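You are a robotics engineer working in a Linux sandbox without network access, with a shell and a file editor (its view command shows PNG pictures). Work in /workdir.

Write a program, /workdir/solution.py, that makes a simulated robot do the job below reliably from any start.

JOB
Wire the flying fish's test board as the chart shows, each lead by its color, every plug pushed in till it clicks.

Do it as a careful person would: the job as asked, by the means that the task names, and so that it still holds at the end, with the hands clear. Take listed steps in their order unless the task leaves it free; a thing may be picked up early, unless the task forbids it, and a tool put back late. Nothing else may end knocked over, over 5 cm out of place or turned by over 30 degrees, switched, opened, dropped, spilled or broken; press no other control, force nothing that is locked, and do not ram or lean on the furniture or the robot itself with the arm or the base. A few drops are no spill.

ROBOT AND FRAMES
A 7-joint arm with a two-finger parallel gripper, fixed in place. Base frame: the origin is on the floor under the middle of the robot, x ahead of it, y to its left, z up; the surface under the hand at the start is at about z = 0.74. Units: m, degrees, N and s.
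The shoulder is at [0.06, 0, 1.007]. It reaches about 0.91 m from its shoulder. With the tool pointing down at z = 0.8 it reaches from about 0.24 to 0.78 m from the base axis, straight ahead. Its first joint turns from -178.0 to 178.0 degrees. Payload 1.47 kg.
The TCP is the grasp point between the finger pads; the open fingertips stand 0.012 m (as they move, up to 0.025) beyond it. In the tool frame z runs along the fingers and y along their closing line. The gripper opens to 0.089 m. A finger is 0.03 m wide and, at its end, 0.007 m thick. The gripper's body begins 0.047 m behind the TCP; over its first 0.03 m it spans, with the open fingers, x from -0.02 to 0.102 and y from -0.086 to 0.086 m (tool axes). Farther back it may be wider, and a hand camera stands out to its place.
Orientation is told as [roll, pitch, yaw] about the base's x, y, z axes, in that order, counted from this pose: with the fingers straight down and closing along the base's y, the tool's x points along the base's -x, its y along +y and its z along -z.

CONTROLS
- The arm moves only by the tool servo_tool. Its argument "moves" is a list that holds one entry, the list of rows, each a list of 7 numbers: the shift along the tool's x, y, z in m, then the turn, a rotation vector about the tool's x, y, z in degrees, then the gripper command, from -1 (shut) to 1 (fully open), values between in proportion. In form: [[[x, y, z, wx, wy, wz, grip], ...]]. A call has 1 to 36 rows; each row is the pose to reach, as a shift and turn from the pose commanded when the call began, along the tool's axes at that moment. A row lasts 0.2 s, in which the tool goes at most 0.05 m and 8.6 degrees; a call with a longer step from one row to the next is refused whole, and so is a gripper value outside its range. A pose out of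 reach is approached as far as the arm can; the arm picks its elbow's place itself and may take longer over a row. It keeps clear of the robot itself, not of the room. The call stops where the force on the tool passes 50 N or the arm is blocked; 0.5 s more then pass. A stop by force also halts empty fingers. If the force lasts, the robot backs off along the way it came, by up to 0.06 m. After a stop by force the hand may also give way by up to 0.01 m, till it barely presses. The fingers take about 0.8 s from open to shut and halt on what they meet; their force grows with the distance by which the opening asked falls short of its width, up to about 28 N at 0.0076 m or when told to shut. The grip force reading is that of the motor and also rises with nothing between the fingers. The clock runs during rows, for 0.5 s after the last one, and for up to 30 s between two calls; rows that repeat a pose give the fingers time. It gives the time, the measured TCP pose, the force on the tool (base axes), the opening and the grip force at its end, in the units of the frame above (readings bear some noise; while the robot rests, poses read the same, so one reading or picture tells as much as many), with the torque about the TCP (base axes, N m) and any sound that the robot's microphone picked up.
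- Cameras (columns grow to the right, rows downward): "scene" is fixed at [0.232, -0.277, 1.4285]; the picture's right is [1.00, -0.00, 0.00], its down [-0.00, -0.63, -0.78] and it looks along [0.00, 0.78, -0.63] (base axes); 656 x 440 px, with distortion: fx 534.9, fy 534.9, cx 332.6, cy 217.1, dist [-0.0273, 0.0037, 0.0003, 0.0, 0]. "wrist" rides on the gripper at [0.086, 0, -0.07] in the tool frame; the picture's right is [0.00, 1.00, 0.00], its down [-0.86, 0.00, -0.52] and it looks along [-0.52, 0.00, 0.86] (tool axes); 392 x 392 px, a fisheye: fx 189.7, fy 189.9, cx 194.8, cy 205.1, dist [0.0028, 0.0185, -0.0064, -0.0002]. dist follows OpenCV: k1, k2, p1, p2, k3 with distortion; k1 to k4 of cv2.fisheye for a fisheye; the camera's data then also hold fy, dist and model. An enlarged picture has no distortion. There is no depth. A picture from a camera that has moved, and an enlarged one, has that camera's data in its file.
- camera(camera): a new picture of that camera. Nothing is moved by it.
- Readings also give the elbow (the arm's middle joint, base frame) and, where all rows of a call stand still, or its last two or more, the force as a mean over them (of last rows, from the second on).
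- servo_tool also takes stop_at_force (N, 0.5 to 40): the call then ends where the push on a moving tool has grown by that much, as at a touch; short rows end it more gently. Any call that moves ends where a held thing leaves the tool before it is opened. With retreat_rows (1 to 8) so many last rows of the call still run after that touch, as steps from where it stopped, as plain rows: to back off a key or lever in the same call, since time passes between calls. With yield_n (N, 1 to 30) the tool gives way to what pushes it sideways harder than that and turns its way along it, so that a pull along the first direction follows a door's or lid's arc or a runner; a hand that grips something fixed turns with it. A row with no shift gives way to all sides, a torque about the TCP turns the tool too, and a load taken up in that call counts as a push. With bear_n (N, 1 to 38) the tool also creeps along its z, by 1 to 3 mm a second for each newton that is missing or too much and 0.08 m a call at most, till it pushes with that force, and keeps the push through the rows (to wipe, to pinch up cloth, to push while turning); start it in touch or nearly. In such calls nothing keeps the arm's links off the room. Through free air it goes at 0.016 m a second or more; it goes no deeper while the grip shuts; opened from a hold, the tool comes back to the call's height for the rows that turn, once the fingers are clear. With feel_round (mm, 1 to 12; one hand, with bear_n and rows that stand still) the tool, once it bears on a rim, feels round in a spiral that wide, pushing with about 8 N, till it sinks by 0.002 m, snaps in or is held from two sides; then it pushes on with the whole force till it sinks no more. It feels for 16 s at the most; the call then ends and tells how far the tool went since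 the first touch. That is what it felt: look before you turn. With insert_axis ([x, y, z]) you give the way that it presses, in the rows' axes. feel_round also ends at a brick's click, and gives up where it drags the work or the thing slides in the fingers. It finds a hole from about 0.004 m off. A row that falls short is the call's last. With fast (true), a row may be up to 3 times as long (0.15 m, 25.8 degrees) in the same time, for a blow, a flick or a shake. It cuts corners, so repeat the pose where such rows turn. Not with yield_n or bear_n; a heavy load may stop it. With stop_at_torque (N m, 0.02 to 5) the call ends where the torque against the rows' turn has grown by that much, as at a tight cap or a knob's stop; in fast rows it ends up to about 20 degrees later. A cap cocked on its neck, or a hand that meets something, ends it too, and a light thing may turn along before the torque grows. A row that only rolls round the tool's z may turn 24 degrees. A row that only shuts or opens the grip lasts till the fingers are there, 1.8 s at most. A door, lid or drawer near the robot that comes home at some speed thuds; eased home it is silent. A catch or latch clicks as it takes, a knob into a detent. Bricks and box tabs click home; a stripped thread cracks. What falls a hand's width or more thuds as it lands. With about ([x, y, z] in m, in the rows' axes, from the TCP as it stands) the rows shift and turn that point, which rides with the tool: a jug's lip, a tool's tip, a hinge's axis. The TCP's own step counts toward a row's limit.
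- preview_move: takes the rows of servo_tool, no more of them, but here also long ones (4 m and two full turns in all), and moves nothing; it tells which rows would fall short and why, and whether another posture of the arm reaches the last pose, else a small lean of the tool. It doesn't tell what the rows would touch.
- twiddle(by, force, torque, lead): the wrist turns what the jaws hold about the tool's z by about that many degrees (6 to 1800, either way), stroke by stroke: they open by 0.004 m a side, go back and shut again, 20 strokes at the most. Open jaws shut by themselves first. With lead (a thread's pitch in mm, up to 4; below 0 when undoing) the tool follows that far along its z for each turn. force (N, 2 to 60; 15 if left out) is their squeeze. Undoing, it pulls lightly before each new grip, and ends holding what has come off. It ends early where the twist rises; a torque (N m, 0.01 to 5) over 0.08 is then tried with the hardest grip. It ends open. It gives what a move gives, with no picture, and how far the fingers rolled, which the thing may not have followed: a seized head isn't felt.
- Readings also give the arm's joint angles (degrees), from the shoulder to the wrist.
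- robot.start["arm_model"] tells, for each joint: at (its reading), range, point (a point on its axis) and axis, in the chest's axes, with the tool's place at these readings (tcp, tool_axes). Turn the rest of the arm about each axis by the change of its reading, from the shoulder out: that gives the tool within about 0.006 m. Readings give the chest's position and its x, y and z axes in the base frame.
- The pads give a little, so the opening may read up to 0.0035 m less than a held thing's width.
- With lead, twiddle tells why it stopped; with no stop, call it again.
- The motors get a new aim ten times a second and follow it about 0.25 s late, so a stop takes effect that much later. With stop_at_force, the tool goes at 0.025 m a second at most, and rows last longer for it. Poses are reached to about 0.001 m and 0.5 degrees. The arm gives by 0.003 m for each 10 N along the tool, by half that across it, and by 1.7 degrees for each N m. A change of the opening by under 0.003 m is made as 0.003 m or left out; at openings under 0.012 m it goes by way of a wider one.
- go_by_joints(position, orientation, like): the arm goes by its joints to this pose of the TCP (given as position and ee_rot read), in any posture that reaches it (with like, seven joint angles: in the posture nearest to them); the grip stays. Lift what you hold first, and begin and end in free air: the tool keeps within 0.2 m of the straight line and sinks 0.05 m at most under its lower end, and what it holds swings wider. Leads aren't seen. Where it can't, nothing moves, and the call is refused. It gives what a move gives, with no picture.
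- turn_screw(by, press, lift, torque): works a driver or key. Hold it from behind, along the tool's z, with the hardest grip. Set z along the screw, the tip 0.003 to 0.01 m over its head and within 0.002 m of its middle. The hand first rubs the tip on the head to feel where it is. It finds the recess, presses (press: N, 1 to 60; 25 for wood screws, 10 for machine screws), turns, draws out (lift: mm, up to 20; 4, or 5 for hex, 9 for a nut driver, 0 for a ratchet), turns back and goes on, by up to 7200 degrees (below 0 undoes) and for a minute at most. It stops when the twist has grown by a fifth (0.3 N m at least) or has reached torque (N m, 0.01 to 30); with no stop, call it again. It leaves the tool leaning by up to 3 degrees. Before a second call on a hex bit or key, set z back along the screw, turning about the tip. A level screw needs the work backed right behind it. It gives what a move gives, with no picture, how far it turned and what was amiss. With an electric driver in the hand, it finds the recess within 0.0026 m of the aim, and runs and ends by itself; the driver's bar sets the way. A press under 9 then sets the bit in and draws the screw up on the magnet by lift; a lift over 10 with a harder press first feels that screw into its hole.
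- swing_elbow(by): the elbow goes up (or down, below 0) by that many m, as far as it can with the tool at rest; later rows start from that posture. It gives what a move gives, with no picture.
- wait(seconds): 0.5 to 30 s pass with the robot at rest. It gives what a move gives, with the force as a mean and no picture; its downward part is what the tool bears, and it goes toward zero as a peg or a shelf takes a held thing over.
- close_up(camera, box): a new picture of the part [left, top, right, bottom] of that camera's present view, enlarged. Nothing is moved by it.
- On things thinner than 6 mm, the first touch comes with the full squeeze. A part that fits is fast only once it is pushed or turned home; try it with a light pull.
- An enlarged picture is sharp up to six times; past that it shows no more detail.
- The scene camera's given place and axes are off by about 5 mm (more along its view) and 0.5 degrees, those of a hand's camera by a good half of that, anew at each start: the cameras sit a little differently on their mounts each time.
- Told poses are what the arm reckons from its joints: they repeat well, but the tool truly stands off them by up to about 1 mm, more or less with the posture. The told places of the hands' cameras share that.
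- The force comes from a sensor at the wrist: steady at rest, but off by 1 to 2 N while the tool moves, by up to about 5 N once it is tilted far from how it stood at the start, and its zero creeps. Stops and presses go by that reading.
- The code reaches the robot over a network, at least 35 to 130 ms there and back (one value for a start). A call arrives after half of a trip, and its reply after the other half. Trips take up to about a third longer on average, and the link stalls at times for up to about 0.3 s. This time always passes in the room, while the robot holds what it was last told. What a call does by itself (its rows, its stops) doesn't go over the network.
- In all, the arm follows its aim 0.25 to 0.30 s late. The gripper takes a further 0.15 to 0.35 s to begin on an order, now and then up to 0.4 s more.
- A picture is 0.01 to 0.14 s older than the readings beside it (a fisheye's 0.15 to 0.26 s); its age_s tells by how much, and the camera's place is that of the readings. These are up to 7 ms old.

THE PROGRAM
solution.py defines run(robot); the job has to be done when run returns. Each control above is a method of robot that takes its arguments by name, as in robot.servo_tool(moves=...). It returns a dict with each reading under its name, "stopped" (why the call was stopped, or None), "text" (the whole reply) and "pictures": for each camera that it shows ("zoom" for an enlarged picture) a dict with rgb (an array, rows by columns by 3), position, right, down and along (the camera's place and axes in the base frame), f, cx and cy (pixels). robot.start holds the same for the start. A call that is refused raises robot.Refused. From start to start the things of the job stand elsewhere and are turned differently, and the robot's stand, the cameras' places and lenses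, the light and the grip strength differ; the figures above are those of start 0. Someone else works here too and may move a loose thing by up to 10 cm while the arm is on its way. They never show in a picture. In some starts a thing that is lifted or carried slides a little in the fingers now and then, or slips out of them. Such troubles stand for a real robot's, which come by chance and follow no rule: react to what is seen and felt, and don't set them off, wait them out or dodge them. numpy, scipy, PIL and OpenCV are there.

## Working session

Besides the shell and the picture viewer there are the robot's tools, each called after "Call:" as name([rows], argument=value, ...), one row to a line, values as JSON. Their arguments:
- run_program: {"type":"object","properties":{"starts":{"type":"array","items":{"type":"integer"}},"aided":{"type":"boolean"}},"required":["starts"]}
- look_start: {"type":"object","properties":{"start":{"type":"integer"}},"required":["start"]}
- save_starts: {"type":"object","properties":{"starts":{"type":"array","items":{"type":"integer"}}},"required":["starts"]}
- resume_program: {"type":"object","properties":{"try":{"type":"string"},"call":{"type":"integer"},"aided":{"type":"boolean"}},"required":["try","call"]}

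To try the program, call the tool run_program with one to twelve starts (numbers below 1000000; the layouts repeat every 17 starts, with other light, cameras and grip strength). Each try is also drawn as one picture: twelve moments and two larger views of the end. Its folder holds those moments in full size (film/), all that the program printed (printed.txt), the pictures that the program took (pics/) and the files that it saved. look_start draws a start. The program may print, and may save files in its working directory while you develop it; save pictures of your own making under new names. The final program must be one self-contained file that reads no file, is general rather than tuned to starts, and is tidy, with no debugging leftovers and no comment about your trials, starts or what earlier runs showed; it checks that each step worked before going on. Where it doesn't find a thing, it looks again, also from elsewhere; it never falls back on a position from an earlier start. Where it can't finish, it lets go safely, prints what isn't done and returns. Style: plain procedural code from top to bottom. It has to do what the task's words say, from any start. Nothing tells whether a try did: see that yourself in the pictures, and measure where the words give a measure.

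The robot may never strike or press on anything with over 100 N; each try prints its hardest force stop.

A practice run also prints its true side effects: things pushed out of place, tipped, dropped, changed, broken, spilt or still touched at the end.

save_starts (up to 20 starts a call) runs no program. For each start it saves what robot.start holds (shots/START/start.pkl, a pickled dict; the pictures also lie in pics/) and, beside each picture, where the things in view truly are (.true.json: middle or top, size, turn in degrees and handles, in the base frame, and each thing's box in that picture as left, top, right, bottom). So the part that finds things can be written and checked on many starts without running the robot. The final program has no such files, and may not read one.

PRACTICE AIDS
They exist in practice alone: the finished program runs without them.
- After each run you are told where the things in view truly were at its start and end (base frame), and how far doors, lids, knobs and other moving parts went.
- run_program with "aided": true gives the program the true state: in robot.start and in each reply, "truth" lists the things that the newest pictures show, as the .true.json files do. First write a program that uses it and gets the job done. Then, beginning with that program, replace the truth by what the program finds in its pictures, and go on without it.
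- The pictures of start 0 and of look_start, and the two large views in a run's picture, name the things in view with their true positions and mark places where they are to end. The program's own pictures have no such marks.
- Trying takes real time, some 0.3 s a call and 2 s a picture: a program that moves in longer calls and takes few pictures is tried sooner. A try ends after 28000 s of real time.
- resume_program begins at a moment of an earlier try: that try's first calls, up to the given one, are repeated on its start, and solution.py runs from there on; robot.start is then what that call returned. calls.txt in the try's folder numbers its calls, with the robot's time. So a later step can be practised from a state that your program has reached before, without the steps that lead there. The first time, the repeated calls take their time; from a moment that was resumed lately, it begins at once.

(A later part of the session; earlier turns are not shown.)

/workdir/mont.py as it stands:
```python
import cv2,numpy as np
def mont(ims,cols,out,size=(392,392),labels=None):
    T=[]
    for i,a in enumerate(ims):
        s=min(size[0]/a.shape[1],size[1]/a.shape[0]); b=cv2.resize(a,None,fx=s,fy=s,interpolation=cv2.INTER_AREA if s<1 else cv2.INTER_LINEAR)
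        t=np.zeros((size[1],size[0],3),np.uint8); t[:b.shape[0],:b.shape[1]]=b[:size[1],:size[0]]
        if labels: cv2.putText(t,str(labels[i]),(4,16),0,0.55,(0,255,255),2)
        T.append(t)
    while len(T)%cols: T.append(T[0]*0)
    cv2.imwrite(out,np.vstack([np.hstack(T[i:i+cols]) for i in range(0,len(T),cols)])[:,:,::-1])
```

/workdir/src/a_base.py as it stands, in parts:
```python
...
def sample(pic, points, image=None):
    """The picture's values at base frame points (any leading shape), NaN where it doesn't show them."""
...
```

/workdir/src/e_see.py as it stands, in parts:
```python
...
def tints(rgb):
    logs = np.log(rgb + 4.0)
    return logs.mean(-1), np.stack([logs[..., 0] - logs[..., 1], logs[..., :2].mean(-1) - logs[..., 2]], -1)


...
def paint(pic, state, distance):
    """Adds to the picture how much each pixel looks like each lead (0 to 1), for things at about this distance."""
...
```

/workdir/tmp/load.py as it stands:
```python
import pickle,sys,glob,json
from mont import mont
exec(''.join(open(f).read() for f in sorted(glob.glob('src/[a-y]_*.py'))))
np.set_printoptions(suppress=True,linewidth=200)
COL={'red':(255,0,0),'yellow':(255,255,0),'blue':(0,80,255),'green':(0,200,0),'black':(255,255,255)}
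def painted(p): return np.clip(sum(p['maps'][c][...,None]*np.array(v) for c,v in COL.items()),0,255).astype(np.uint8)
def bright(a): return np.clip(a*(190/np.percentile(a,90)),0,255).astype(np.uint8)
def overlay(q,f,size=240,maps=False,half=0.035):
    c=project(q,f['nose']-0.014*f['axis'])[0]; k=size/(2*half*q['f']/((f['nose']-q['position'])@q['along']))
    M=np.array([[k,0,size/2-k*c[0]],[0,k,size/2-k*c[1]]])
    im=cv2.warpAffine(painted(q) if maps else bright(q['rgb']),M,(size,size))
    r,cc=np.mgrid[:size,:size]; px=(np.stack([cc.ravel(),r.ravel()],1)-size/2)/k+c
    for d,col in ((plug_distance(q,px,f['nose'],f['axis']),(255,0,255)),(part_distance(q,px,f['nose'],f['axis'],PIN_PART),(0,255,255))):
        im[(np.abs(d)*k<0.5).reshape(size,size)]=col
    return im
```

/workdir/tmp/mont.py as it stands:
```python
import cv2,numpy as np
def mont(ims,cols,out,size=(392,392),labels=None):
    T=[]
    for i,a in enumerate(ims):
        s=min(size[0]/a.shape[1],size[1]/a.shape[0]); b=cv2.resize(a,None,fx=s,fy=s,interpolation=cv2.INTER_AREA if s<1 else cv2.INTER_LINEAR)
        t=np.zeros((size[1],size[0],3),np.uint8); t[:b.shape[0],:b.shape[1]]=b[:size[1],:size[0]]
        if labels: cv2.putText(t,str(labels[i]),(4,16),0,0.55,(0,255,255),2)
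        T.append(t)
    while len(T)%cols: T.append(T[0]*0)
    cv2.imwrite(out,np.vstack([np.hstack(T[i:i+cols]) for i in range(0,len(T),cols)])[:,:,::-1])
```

Call:
resume_program(try="011_start1", call=45, aided=true)

```text
start 1: the program ran to its end; ended at 190 s after 128 calls; force stops 0; side effects: tb green lead a is still touched; picture: runs/013_start1/film.png
truly, at the start (base frame, m): red lead middle [0.176, 0.449, 0.743]; red plug middle [0.198, 0.345, 0.746], turned -153.0 degrees; red plug middle [0.246, 0.369, 0.746], turned -153.0 degrees; black lead middle [0.411, 0.366, 0.743]; black plug middle [0.316, 0.414, 0.746], turned 49.0 degrees; black plug middle [0.352, 0.455, 0.746], turned 49.0 degrees; yellow lead middle [0.538, 0.025, 0.743]; yellow plug middle [0.469, 0.105, 0.746], turned 26.0 degrees; yellow plug middle [0.517, 0.129, 0.746], turned 26.0 degrees; blue lead middle [0.323, 0.263, 0.743]; blue plug middle [0.399, 0.188, 0.746], turned -120.0 degrees; blue plug middle [0.426, 0.235, 0.746], turned -120.0 degrees; green lead middle [0.479, 0.275, 0.743]; green plug middle [0.522, 0.203, 0.746], turned -155.0 degrees; green plug middle [0.571, 0.226, 0.746], turned -155.0 degrees; wiring chart middle [0.731, 0.515, 0.873], turned -45.0 degrees
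truly, at the end (base frame, m): red lead middle [0.176, 0.449, 0.743]; red plug middle [0.198, 0.345, 0.746], turned -153.0 degrees; red plug middle [0.246, 0.369, 0.746], turned -153.0 degrees; black lead middle [0.411, 0.366, 0.743]; black plug middle [0.316, 0.414, 0.746], turned 49.0 degrees; black plug middle [0.352, 0.455, 0.746], turned 49.0 degrees; yellow lead middle [0.538, 0.025, 0.743]; yellow plug middle [0.468, 0.105, 0.746], turned 26.0 degrees; yellow plug middle [0.517, 0.129, 0.746], turned 26.0 degrees; blue lead middle [0.323, 0.263, 0.743]; blue plug middle [0.399, 0.188, 0.746], turned -120.0 degrees; blue plug middle [0.426, 0.235, 0.746], turned -120.0 degrees; green lead middle [0.554, 0.122, 0.749]; green plug middle [0.636, 0.18, 0.772], turned -45.0 degrees; green plug middle [0.572, 0.218, 0.746], turned -59.0 degrees; wiring chart middle [0.731, 0.515, 0.873], turned -45.0 degrees
```

```bash
cd /workdir; cat runs/013_start1/log.txt | cut -c1-150
```

```text
   78 c28  start 0 0 at [-0.5165 -11.9 0.2000] F [0.0000 0.0000 0.0000] [-0.1000 -0.3000 -135.2] None None
   78 c29    in 0 at [-0.4473 -10.4 0.0000] F [0.0001 -0.1414 0.0000] [-0.1000 -0.3000 -135.2] None None
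   79 c30    in 1 at [-0.2371 -8.6 0.5000] F [-0.4936 -1.344 2.6] [-0.1000 -0.3000 -135.2] None None
   80 c31    in 2 at [-0.0967 -7.6 0.5000] F [-0.3511 -2.3 1.300] [-0.1000 -0.3000 -135.2] None None
   81 c32    in 3 at [-0.0973 -7.1 0.6000] F [-0.4202 -3.8 1.600] [-0.1000 -0.4000 -135.2] None None
   82 c33    in 4 at [-0.1688 -6.3 0.5000] F [-0.843 -5.7 2.5] [-0.1000 -0.5000 -135.2] None None
   83 c34    in 5 at [-0.0985 -5.9 0.5000] F [-1.477 -7.7 3.0] [-0.2000 -0.5000 -135.2] None None
   84 c35    in 6 at [0.1128 -5.2 0.5000] F [-1.546 -9.1 3.6] [-0.2000 -0.6000 -135.2] None None
   84 c36    in 7 at [-0.1003 -4.2 1.000] F [-2.5 -12.4 4.9] [-0.3000 -0.800 -135.2] None None
   85 c37    in 8 at [-0.1004 -4.1 1.000] F [-2.5 -13.4 5.1] [-0.3000 -0.900 -135.2] None None
   86 c38    in 9 at [-0.0305 -3.3 0.900] F [-3.4 -16.0 7.7] [-0.3000 -0.900 -135.2] None None
   87 c39    in 10 at [0.0379 -1.129 0.7000] F [-3.4 -16.1 7.9] [-0.2000 -0.6000 -135.2] None None
   88 c40    in 11 at [-0.0334 -0.6340 0.7000] F [-3.1 -15.1 6.4] [-0.2000 -0.700 -135.2] None None
   88 c41     HEARD snap
   89 c41    in 12 at [0.1064 0.922 0.7000] F [-3.7 -16.4 6.6] [-0.2000 -0.700 -135.2] None snap
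   90 c42    out 0 at [0.1064 0.922 0.7000] F [-2.8 -13.4 5.6] [-0.2000 -0.6000 -135.2] None None
   91 c43    out 1 at [0.0358 0.851 0.5000] F [-1.336 -7.4 2.9] [-0.1000 -0.3000 -135.2] None None
   91 c44    out 2 at [-0.0348 0.780 0.5000] F [-0.4901 -4.6 1.700] [0.0000 -0.1000 -135.2] None None
   92 c45    out 3 at [-0.1055 0.709 0.4000] F [1.200 2.3 -1.400] [0.1000 0.1000 -135.2] None None
   93 c46    out 4 at [-0.0347 0.6388 0.3000] F [2.0 5.6 -2.7] [0.1000 0.3000 -135.2] None None
   94 c47    out 5 at [-0.1760 0.4972 0.2000] F [4.4 10.6 -5.0] [0.2000 0.6000 -135.3] None None
   95 c48    out 6 at [-0.1052 0.4266 0.1000] F [4.4 14.8 -6.2] [0.3000 0.800 -135.2] None None
   96 c49    out 7 at [-0.1038 -0.846 -0.1000] F [4.3 14.8 -6.2] [0.3000 0.800 -135.2] None None
   97 c50    out 8 at [-0.2429 -3.1 -0.1000] F [4.8 14.7 -6.1] [0.3000 0.800 -135.3] None None
   97 c51     HEARD pop
   98 c51    out 9 at [-0.2339 -11.6 0.4000] F [-0.0708 0.0706 0.1000] [0.0000 0.1000 -135.2] None pop
  100 c53  start 1.5 0 at [1.746 -12.0 0.0000] F [0.0000 0.0000 0.0000] [0.0000 0.0000 -135.2] None None
  100 c54    in 0 at [1.816 -10.5 -0.3000] F [-0.1411 -0.2830 -0.2000] [0.0000 0.0000 -135.2] None None
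  101 c55    in 1 at [1.673 -9.1 -0.5000] F [-0.2121 -0.0709 0.0000] [0.0000 0.0000 -135.2] None None
  102 c56    in 2 at [1.601 -7.9 -0.4000] F [0.0006 -0.5657 0.1000] [0.0000 0.0000 -135.2] None None
  103 c57    in 3 at [1.530 -7.8 -0.3000] F [-0.704 -3.1 1.300] [-0.1000 -0.1000 -135.2] None None
  104 c58    in 4 at [0.1139 -6.1 0.1000] F [-2.3 -3.4 1.800] [-0.2000 -0.1000 -135.0] None None
  105 c59    in 5 at [0.1137 -6.0 0.2000] F [-3.3 -7.4 3.4] [-0.2000 -0.2000 -135.0] None None
  106 c60    in 6 at [0.1127 -5.0 0.1000] F [-3.9 -9.8 5.3] [-0.2000 -0.2000 -135.0] None None
  106 c61    in 7 at [0.1118 -4.2 0.3000] F [-5.5 -12.5 6.4] [-0.3000 -0.4000 -134.9] None None
  107 c62    in 8 at [0.1115 -3.9 0.3000] F [-5.4 -14.6 7.2] [-0.3000 -0.5000 -135.0] None None
  108 c63    in 9 at [0.1817 -3.4 0.5000] F [-6.9 -16.8 8.2] [-0.4000 -0.6000 -134.9] None None
  109 c64    in 10 at [0.3215 -1.836 0.5000] F [-6.2 -15.4 7.9] [-0.4000 -0.6000 -134.9] None None
  109 c65     HEARD snap
  110 c65    in 11 at [0.3195 0.0028 0.6000] F [-5.3 -15.1 7.6] [-0.3000 -0.6000 -135.0] None snap
  111 c66    out 0 at [0.2486 0.2148 0.6000] F [-4.3 -11.8 6.3] [-0.3000 -0.4000 -135.0] None None
  112 c67    out 1 at [0.2487 0.0734 0.5000] F [-4.4 -7.6 4.4] [-0.2000 -0.2000 -134.9] None None
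  113 c68    out 2 at [0.1781 0.0026 0.4000] F [-2.5 -2.8 2.0] [-0.1000 0.0000 -135.0] None None
  113 c69    out 3 at [0.1781 0.0026 0.3000] F [-1.699 1.837 -1.000] [-0.1000 0.1000 -135.0] None None
  114 c70    out 4 at [0.1075 -0.0682 0.2000] F [0.2034 8.3 -3.9] [0.0000 0.4000 -135.0] None None
  115 c71    out 5 at [0.0368 -0.1390 0.2000] F [0.837 11.0 -4.8] [0.1000 0.6000 -135.0] None None
  116 c72    out 6 at [0.0370 -0.2804 0.1000] F [1.045 15.1 -6.0] [0.1000 0.800 -134.9] None None
  117 c73    out 7 at [-0.1019 -2.7 -0.1000] F [1.540 15.0 -6.2] [0.1000 0.800 -135.0] None None
  117 c74     HEARD pop
  118 c74    out 8 at [3.9 -12.9 -0.3000] F [0.3542 -0.6360 -0.4000] [0.0000 0.1000 -135.3] None pop
  120 c76  start 0 -1.5 at [0.0491 -11.7 -2.5] F [0.0000 0.0000 0.0000] [0.0000 -0.700 -134.7] None None
  121 c77    in 0 at [-0.0235 -10.0 -2.3] F [0.0706 0.0708 -0.1000] [0.0000 -0.6000 -134.7] None None
  122 c78    in 1 at [-0.1664 -8.6 -1.400] F [0.0003 -0.2828 -0.3000] [0.0000 -0.700 -134.7] None None
  122 c79    in 2 at [0.2571 -7.8 -1.300] F [0.5672 -1.414 0.6000] [0.0000 -0.700 -134.8] None None
  123 c80    in 3 at [0.0447 -7.6 -1.200] F [-0.702 -5.0 3.0] [0.0000 -0.700 -134.7] None None
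  124 c81    in 4 at [0.1154 -7.6 -1.100] F [-1.477 -7.9 4.4] [-0.1000 -0.900 -134.7] None None
  125 c82    in 5 at [0.1154 -7.6 -1.000] F [-2.3 -11.1 5.3] [-0.1000 -1.000 -134.7] None None
  126 c83    in 6 at [0.1860 -7.5 -0.900] F [-2.9 -14.2 6.6] [-0.2000 -1.200 -134.7] None None
  127 c84    in 7 at [0.3273 -7.4 -0.800] F [-4.6 -18.7 8.3] [-0.3000 -1.500 -134.6] None None
  128 c85    in 8 at [0.1151 -7.3 -0.800] F [-5.6 -21.7 10.3] [-0.4000 -1.600 -134.6] None None
  129 c86    in 9 at [0.1857 -7.2 -0.800] F [-6.4 -25.1 11.5] [-0.5000 -1.800 -134.6] None None
  129 c87    in 10 at [0.3973 -6.7 -1.400] F [-6.3 -28.1 11.6] [-0.5000 -2.0 -134.7] None None
  130 c88    in 11 at [0.3264 -6.5 -1.800] F [-6.3 -28.1 11.3] [-0.5000 -2.1 -134.7] None None
  131 c89    in 12 at [0.3966 -6.0 -3.6] F [-6.3 -29.4 10.0] [-0.5000 -2.3 -134.7] None None
  132 c90    in 13 at [0.4627 -1.694 -2.5] F [-4.7 -24.0 8.8] [-0.3000 -2.1 -134.7] None None
  133 c91    out 0 at [0.3921 -1.765 -2.6] F [-4.1 -20.8 7.2] [-0.3000 -2.0 -134.7] None None
  134 c92    out 1 at [0.4629 -1.836 -2.7] F [-3.0 -15.0 4.8] [-0.2000 -1.700 -134.7] None None
  134 c93    out 2 at [0.3923 -1.906 -2.8] F [-1.967 -12.0 3.6] [-0.2000 -1.500 -134.7] None None
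  135 c94    out 3 at [0.3216 -1.977 -2.9] F [-0.1358 -5.4 0.900] [-0.1000 -1.200 -134.7] None None
  136 c95    out 4 at [0.3218 -2.1 -3.0] F [0.2143 -2.1 -0.700] [0.0000 -0.900 -134.7] None None
  137 c96    out 5 at [0.2510 -2.0 -3.4] F [1.130 0.850 -2.7] [0.0000 -0.700 -134.7] None None
  138 c97    out 6 at [0.1803 -2.1 -3.5] F [2.6 7.4 -6.0] [0.1000 -0.4000 -134.6] None None
  139 c98    out 7 at [0.0391 -2.3 -3.4] F [3.7 11.5 -8.6] [0.1000 -0.3000 -134.7] None None
  141 c99    out 8 at [-0.1660 -9.0 -2.9] F [0.0706 0.0708 -0.1000] [0.0000 -0.4000 -134.7] None None
  142 c100   out 9 at [-0.3056 -10.7 -1.800] F [0.2119 0.2124 0.1000] [0.0000 -0.4000 -134.7] None None
  143 c101   out 10 at [-0.0211 -12.2 -1.900] F [0.2828 0.0003 -0.3000] [0.0000 -0.4000 -134.7] None None
  145 c103 start 0 1.5 at [-0.0921 -12.0 1.400] F [0.0000 0.0000 0.0000] [-0.1000 0.3000 -135.2] None None
  146 c104   in 0 at [-0.3058 -10.5 1.400] F [-0.0705 -0.2122 0.2000] [-0.1000 0.2000 -135.2] None None
  147 c105   in 1 at [-0.0952 -9.0 1.400] F [-0.1410 -0.4244 0.3000] [-0.1000 0.2000 -135.2] None None
  148 c106   in 2 at [-0.5917 -7.6 1.000] F [0.0714 -0.6363 0.6000] [-0.1000 0.2000 -135.2] None None
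  149 c107   in 3 at [0.0443 -7.2 1.300] F [-0.1381 -3.1 1.200] [-0.1000 0.1000 -135.2] None None
  150 c108   in 4 at [0.1149 -7.1 1.400] F [-1.125 -6.1 1.700] [-0.1000 -0.1000 -135.2] None None
  150 c109   in 5 at [0.3259 -6.1 -1.100] F [-0.0654 -5.0 -1.100] [-0.1000 -0.3000 -135.3] None None
  151 c110   in 6 at [-0.1709 -4.3 -2.1] F [0.4289 -4.4 -3.8] [-0.1000 -0.5000 -135.3] None None
  152 c111   in 7 at [-0.1003 -4.2 -2.1] F [-0.3469 -6.3 -3.1] [-0.2000 -0.5000 -135.2] None None
  153 c112   in 8 at [-0.0302 -3.6 -2.1] F [-0.840 -8.3 -1.900] [-0.2000 -0.6000 -135.2] None None
  154 c113   in 9 at [0.0398 -3.0 -2.0] F [-1.685 -11.5 -0.3000] [-0.3000 -0.800 -135.2] None None
  155 c114   in 10 at [0.0397 -2.8 -2.2] F [-2.8 -13.3 0.800] [-0.3000 -0.900 -135.2] None None
  156 c115   in 11 at [-0.0313 -2.6 -2.1] F [-2.5 -14.9 1.600] [-0.3000 -1.000 -135.2] None None
  156 c116   in 12 at [-0.0317 -2.2 -2.0] F [-3.4 -18.4 2.8] [-0.4000 -1.100 -135.2] None None
  157 c117   in 13 at [-0.1029 -1.695 -1.900] F [-4.1 -21.3 3.9] [-0.4000 -1.300 -135.2] None None
  158 c118   out 0 at [-0.0322 -1.765 -2.0] F [-3.8 -17.5 2.4] [-0.4000 -1.200 -135.2] None None
  159 c119   out 1 at [-0.1028 -1.836 -2.1] F [-1.472 -12.1 -0.1000] [-0.3000 -0.900 -135.2] None None
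  160 c120   out 2 at [-0.1028 -1.836 -2.1] F [-0.909 -9.3 -1.200] [-0.2000 -0.800 -135.2] None None
  161 c121   out 3 at [-0.1734 -1.907 -2.2] F [0.6402 -3.6 -4.1] [-0.1000 -0.5000 -135.2] None None
  162 c122   out 4 at [-0.2441 -1.978 -2.3] F [1.345 -1.342 -7.4] [-0.1000 -0.4000 -135.2] None None
  162 c123   out 5 at [-0.3147 -2.0 -2.3] F [2.6 3.8 -11.4] [0.0000 -0.2000 -135.2] None None
  163 c124   out 6 at [-0.3144 -2.3 -1.800] F [3.2 6.4 -11.9] [0.0000 0.0000 -135.3] None None
  164 c125   out 7 at [-0.2436 -2.4 -0.900] F [3.9 8.8 -11.9] [0.1000 0.2000 -135.3] None None
  165 c126   out 8 at [-0.2394 -6.4 -0.3000] F [1.271 1.840 -8.2] [0.0000 0.1000 -135.3] None None
  166 c127   out 9 at [0.1184 -10.4 2.5] F [-0.0705 -0.2122 0.2000] [-0.2000 0.2000 -135.2] None None
  167 c128   out 10 at [-0.4448 -12.8 1.500] F [0.0709 -0.2121 0.2000] [-0.2000 0.2000 -135.2] None None
  169 c130 start -1.5 -1.5 at [-1.931 -11.5 -1.300] F [0.0000 0.0000 0.0000] [-0.1000 0.0000 -135.0] None None
  170 c131   in 0 at [-1.932 -10.3 -1.600] F [0.0001 -0.1414 0.0000] [-0.1000 -0.1000 -135.0] None None
  171 c132   in 1 at [-2.0 -8.7 -1.600] F [0.0708 -0.0706 0.1000] [-0.1000 -0.1000 -135.0] None None
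  172 c133   in 2 at [-1.865 -7.4 -1.400] F [0.1416 -0.1413 0.0000] [-0.1000 0.0000 -135.0] None None
  172 c134   in 3 at [-1.158 -6.7 -1.400] F [0.780 -2.5 0.900] [-0.1000 -0.1000 -135.0] None None
  173 c135   in 4 at [-0.3111 -5.4 -0.5000] F [1.417 -2.8 2.1] [0.0000 0.0000 -135.1] None None
  174 c136   in 5 at [-0.2409 -4.9 -0.5000] F [0.6423 -5.6 3.1] [0.0000 -0.2000 -135.1] None None
  175 c137   in 6 at [-0.2412 -4.7 -0.2000] F [0.927 -7.3 3.6] [0.0000 -0.3000 -135.2] None None
  176 c138   in 7 at [0.0404 -3.5 -0.2000] F [-0.1316 -9.3 3.6] [-0.1000 -0.4000 -135.1] None None
  177 c139   in 8 at [0.0398 -3.0 -0.1000] F [-0.836 -12.3 5.3] [-0.1000 -0.5000 -135.1] None None
  178 c140   in 9 at [-0.0313 -2.6 -0.2000] F [-0.6220 -13.6 5.7] [-0.1000 -0.6000 -135.1] None None
  178 c141   in 10 at [0.1097 -2.2 -0.1000] F [-1.752 -15.2 6.8] [-0.2000 -0.700 -135.1] None None
  179 c142   in 11 at [0.0382 -1.412 0.0000] F [-2.1 -17.7 8.2] [-0.2000 -0.800 -135.1] None None
  179 c143    HEARD snap
  180 c143   in 12 at [0.1057 1.629 0.0000] F [-1.468 -15.9 7.3] [-0.2000 -0.700 -135.1] None snap
  181 c144   out 0 at [0.0350 1.558 -0.1000] F [-0.0601 -10.1 4.7] [-0.1000 -0.5000 -135.1] None None
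  182 c145   out 1 at [0.0350 1.558 -0.2000] F [0.856 -7.1 3.5] [0.0000 -0.3000 -135.1] None None
  183 c146   out 2 at [-0.0356 1.487 -0.3000] F [2.9 -2.0 1.000] [0.1000 0.0000 -135.1] None None
  184 c147   out 3 at [-0.1062 1.417 -0.4000] F [3.3 2.5 -0.900] [0.1000 0.2000 -135.1] None None
  184 c148   out 4 at [-0.1769 1.346 -0.5000] F [5.4 7.5 -3.4] [0.2000 0.4000 -135.1] None None
  185 c149   out 5 at [-0.2475 1.275 -0.5000] F [6.1 10.6 -4.5] [0.3000 0.6000 -135.1] None None
  186 c150   out 6 at [-0.3180 1.063 -0.700] F [6.3 14.7 -6.0] [0.3000 0.800 -135.1] None None
  187 c151   out 7 at [-0.5278 -1.130 -0.6000] F [6.7 14.6 -5.4] [0.3000 0.800 -135.2] None None
  187 c152    HEARD pop
  189 c152   out 8 at [-1.296 -10.3 -1.700] F [0.2121 0.0709 -0.4000] [-0.1000 -0.1000 -135.0] None pop
  190 c153   out 9 at [-2.1 -12.8 -1.500] F [0.2122 -0.0705 0.0000] [-0.1000 0.0000 -135.0] None None
```

```bash
cd /workdir && cat > tmp/t9.py <<'E'
exec(open('tmp/load.py').read())
ims=[];L=[]
for f in sorted(glob.glob('runs/011_start1/d*_hand.pkl'))[:8]:
    d=pickle.load(open(f,'rb')); p=d['pics'][0]
    ims.append(bright(p['rgb'])); L.append(f[-13:-9])
mont(ims,4,'tmp/a.png',(392,392),L)
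E
PYTHONPATH=$PYTHONPATH:tmp python3 tmp/t9.py
```

```text
(no output)
```

View /workdir/tmp/a.png

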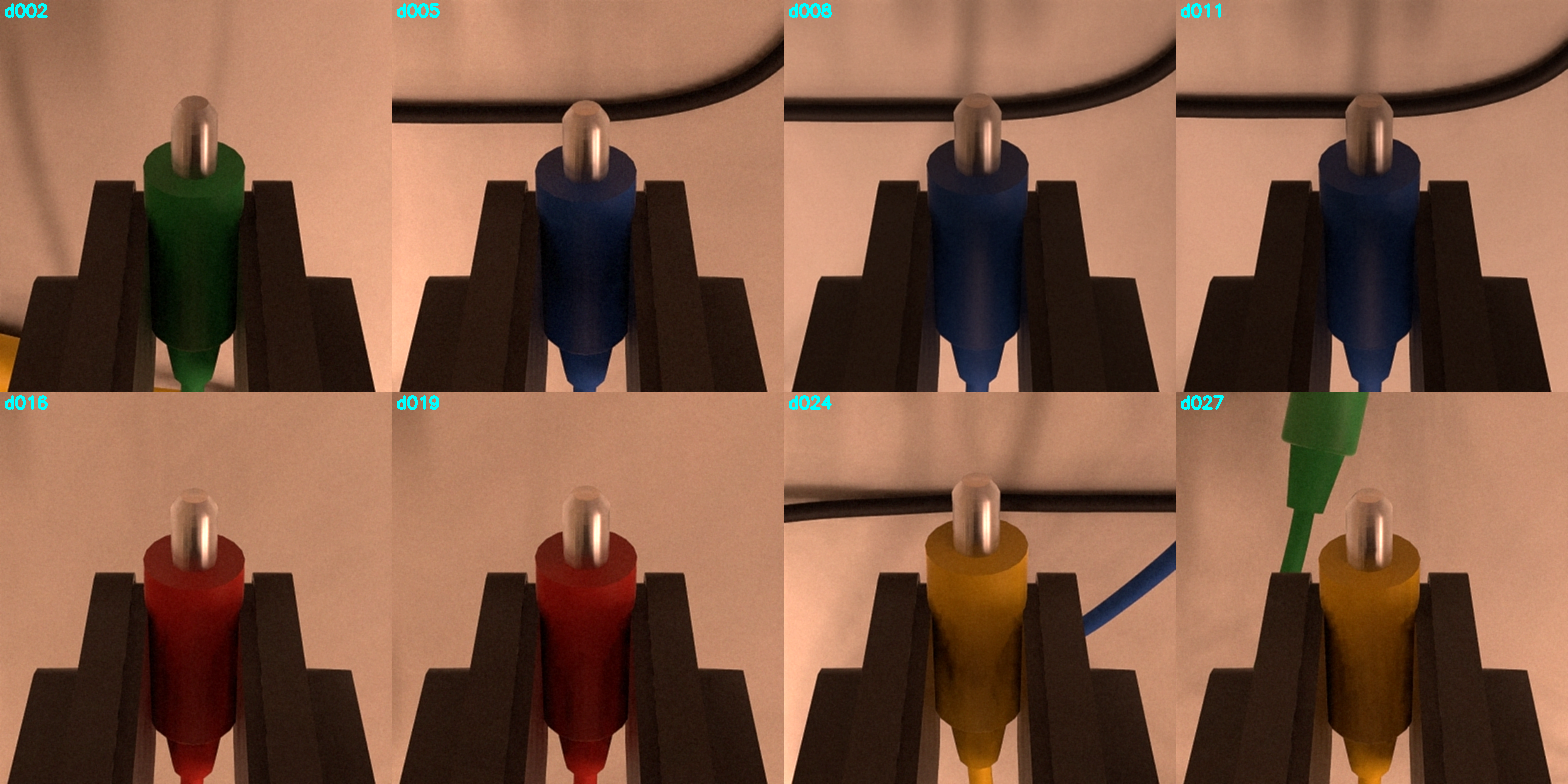

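```bash
cd /workdir && cat > tmp/t9.py <<'E'
exec(open('tmp/load.py').read())
ims=[];L=[]
for n in (13,21):
    d=pickle.load(open('runs/011_start1/d%03d_inspect.pkl'%n,'rb'))
    for p in d['pics']:
        q=paint(p,d['state'],(d['plug']['nose']-p['position'])@p['along'])
        ims+= [bright(p['rgb']),painted(q)]
        b,t=tints(cv2.GaussianBlur(p['rgb'].astype(np.float32),(0,0),1.0))
        pts=d['plug']['nose']-np.linspace(0.002,0.024,6)[:,None]*d['plug']['axis']
        print(sample(p,pts).round(), np.median(p['rgb'],(0,1)), d['state']['table tint'], sample(p,pts,t).round(2).T, sample(p,pts,b).round(2), np.median(b))
mont(ims,4,'tmp/a.png',(392,392))
E
PYTHONPATH=$PYTHONPATH:tmp python3 tmp/t9.py
```

```text
[[84. 61. 51.]
 [83. 61. 49.]
 [83. 61. 49.]
 [75. 54. 43.]
 [73. 52. 44.]
 [63. 45. 37.]] [152. 110.  87.] [0.30127954 0.35972786] [[0.31 0.3  0.31 0.31 0.31 0.32]
 [0.33 0.34 0.33 0.35 0.33 0.35]] [4.2  4.18 4.18 4.08 4.04 3.91] 4.768608
[[30. 19. 14.]
 [32. 20. 16.]
 [32. 20. 15.]
 [33. 21. 16.]
 [32. 21. 15.]
 [33. 21. 17.]] [110.  78.  61.] [0.30127954 0.35972786] [[0.4  0.4  0.41 0.37 0.36 0.38]
 [0.46 0.43 0.47 0.45 0.44 0.43]] [3.2  3.24 3.19 3.24 3.25 3.28] 4.4361258
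[[79. 58. 47.]
 [80. 57. 48.]
 [78. 55. 47.]
 [78. 56. 47.]
 [77. 56. 47.]
 [71. 51. 42.]] [123.  87.  69.] [0.30127954 0.35972786] [[0.31 0.31 0.32 0.31 0.3  0.31]
 [0.34 0.33 0.33 0.33 0.33 0.34]] [4.14 4.14 4.13 4.12 4.1  4.04] 4.5419464
[[47. 32. 26.]
 [47. 32. 25.]
 [48. 33. 25.]
 [49. 32. 26.]
 [52. 36. 28.]
 [51. 36. 29.]] [142. 103.  83.] [0.30127954 0.35972786] [[0.34 0.36 0.35 0.36 0.34 0.32]
 [0.37 0.38 0.4  0.37 0.36 0.36]] [3.64 3.64 3.66 3.69 3.73 3.74] 4.7016306
```

View /workdir/tmp/a.png

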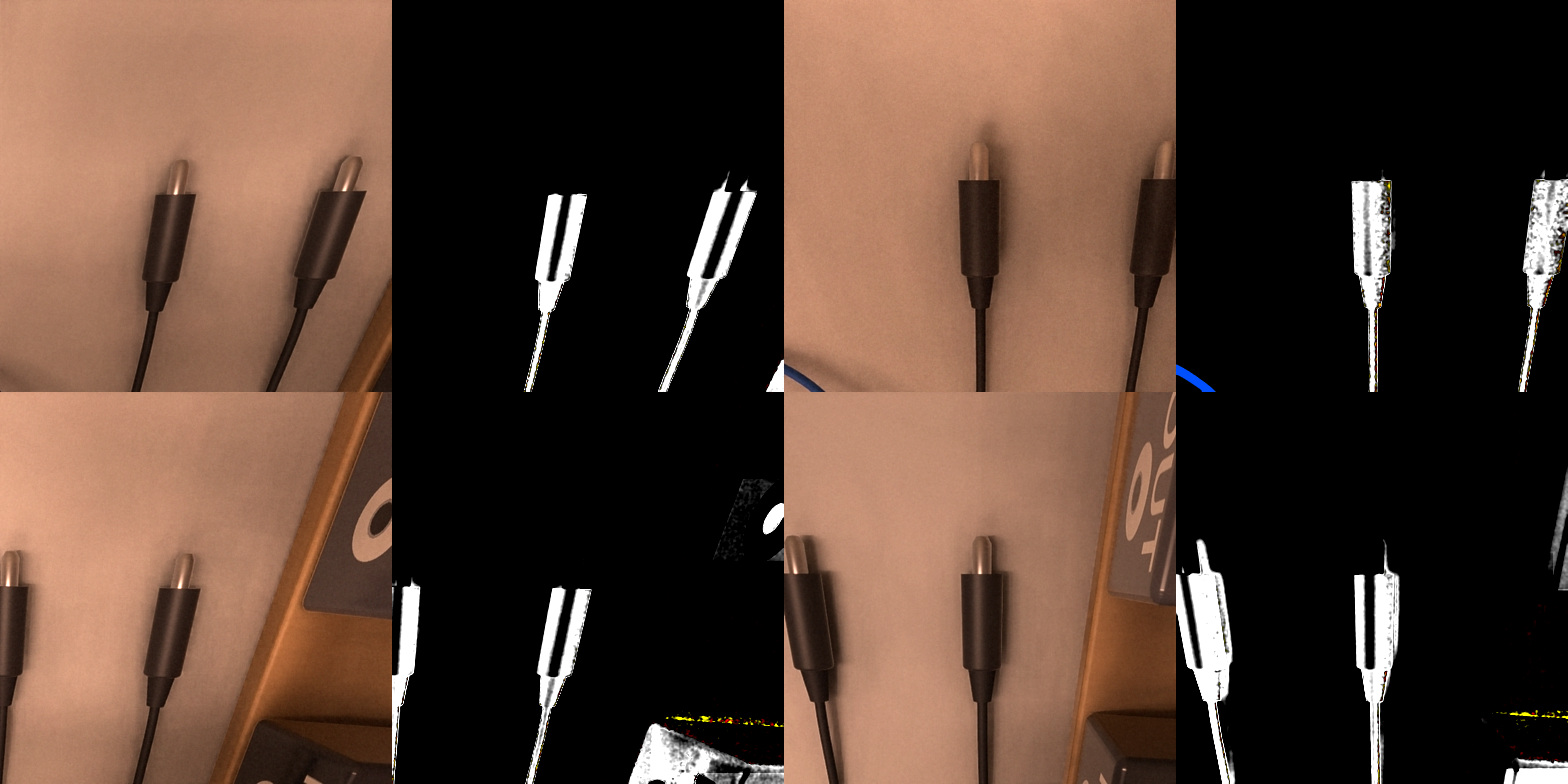

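```bash
cd /workdir && cat > tmp/t9.py <<'E'
exec(open('tmp/load.py').read())
d=pickle.load(open('runs/011_start1/d041_survey.pkl','rb'))
ims=[]
P=sorted(d['pics'],key=lambda p:-p['position'][1])
for p in P: ims.append(bright(p['rgb']))
for p in P: ims.append(painted(paint(p,d['state'],0.3)))
mont(ims,4,'tmp/a.png',(392,392))
E
PYTHONPATH=$PYTHONPATH:tmp python3 tmp/t9.py
```

```text
(no output)
```

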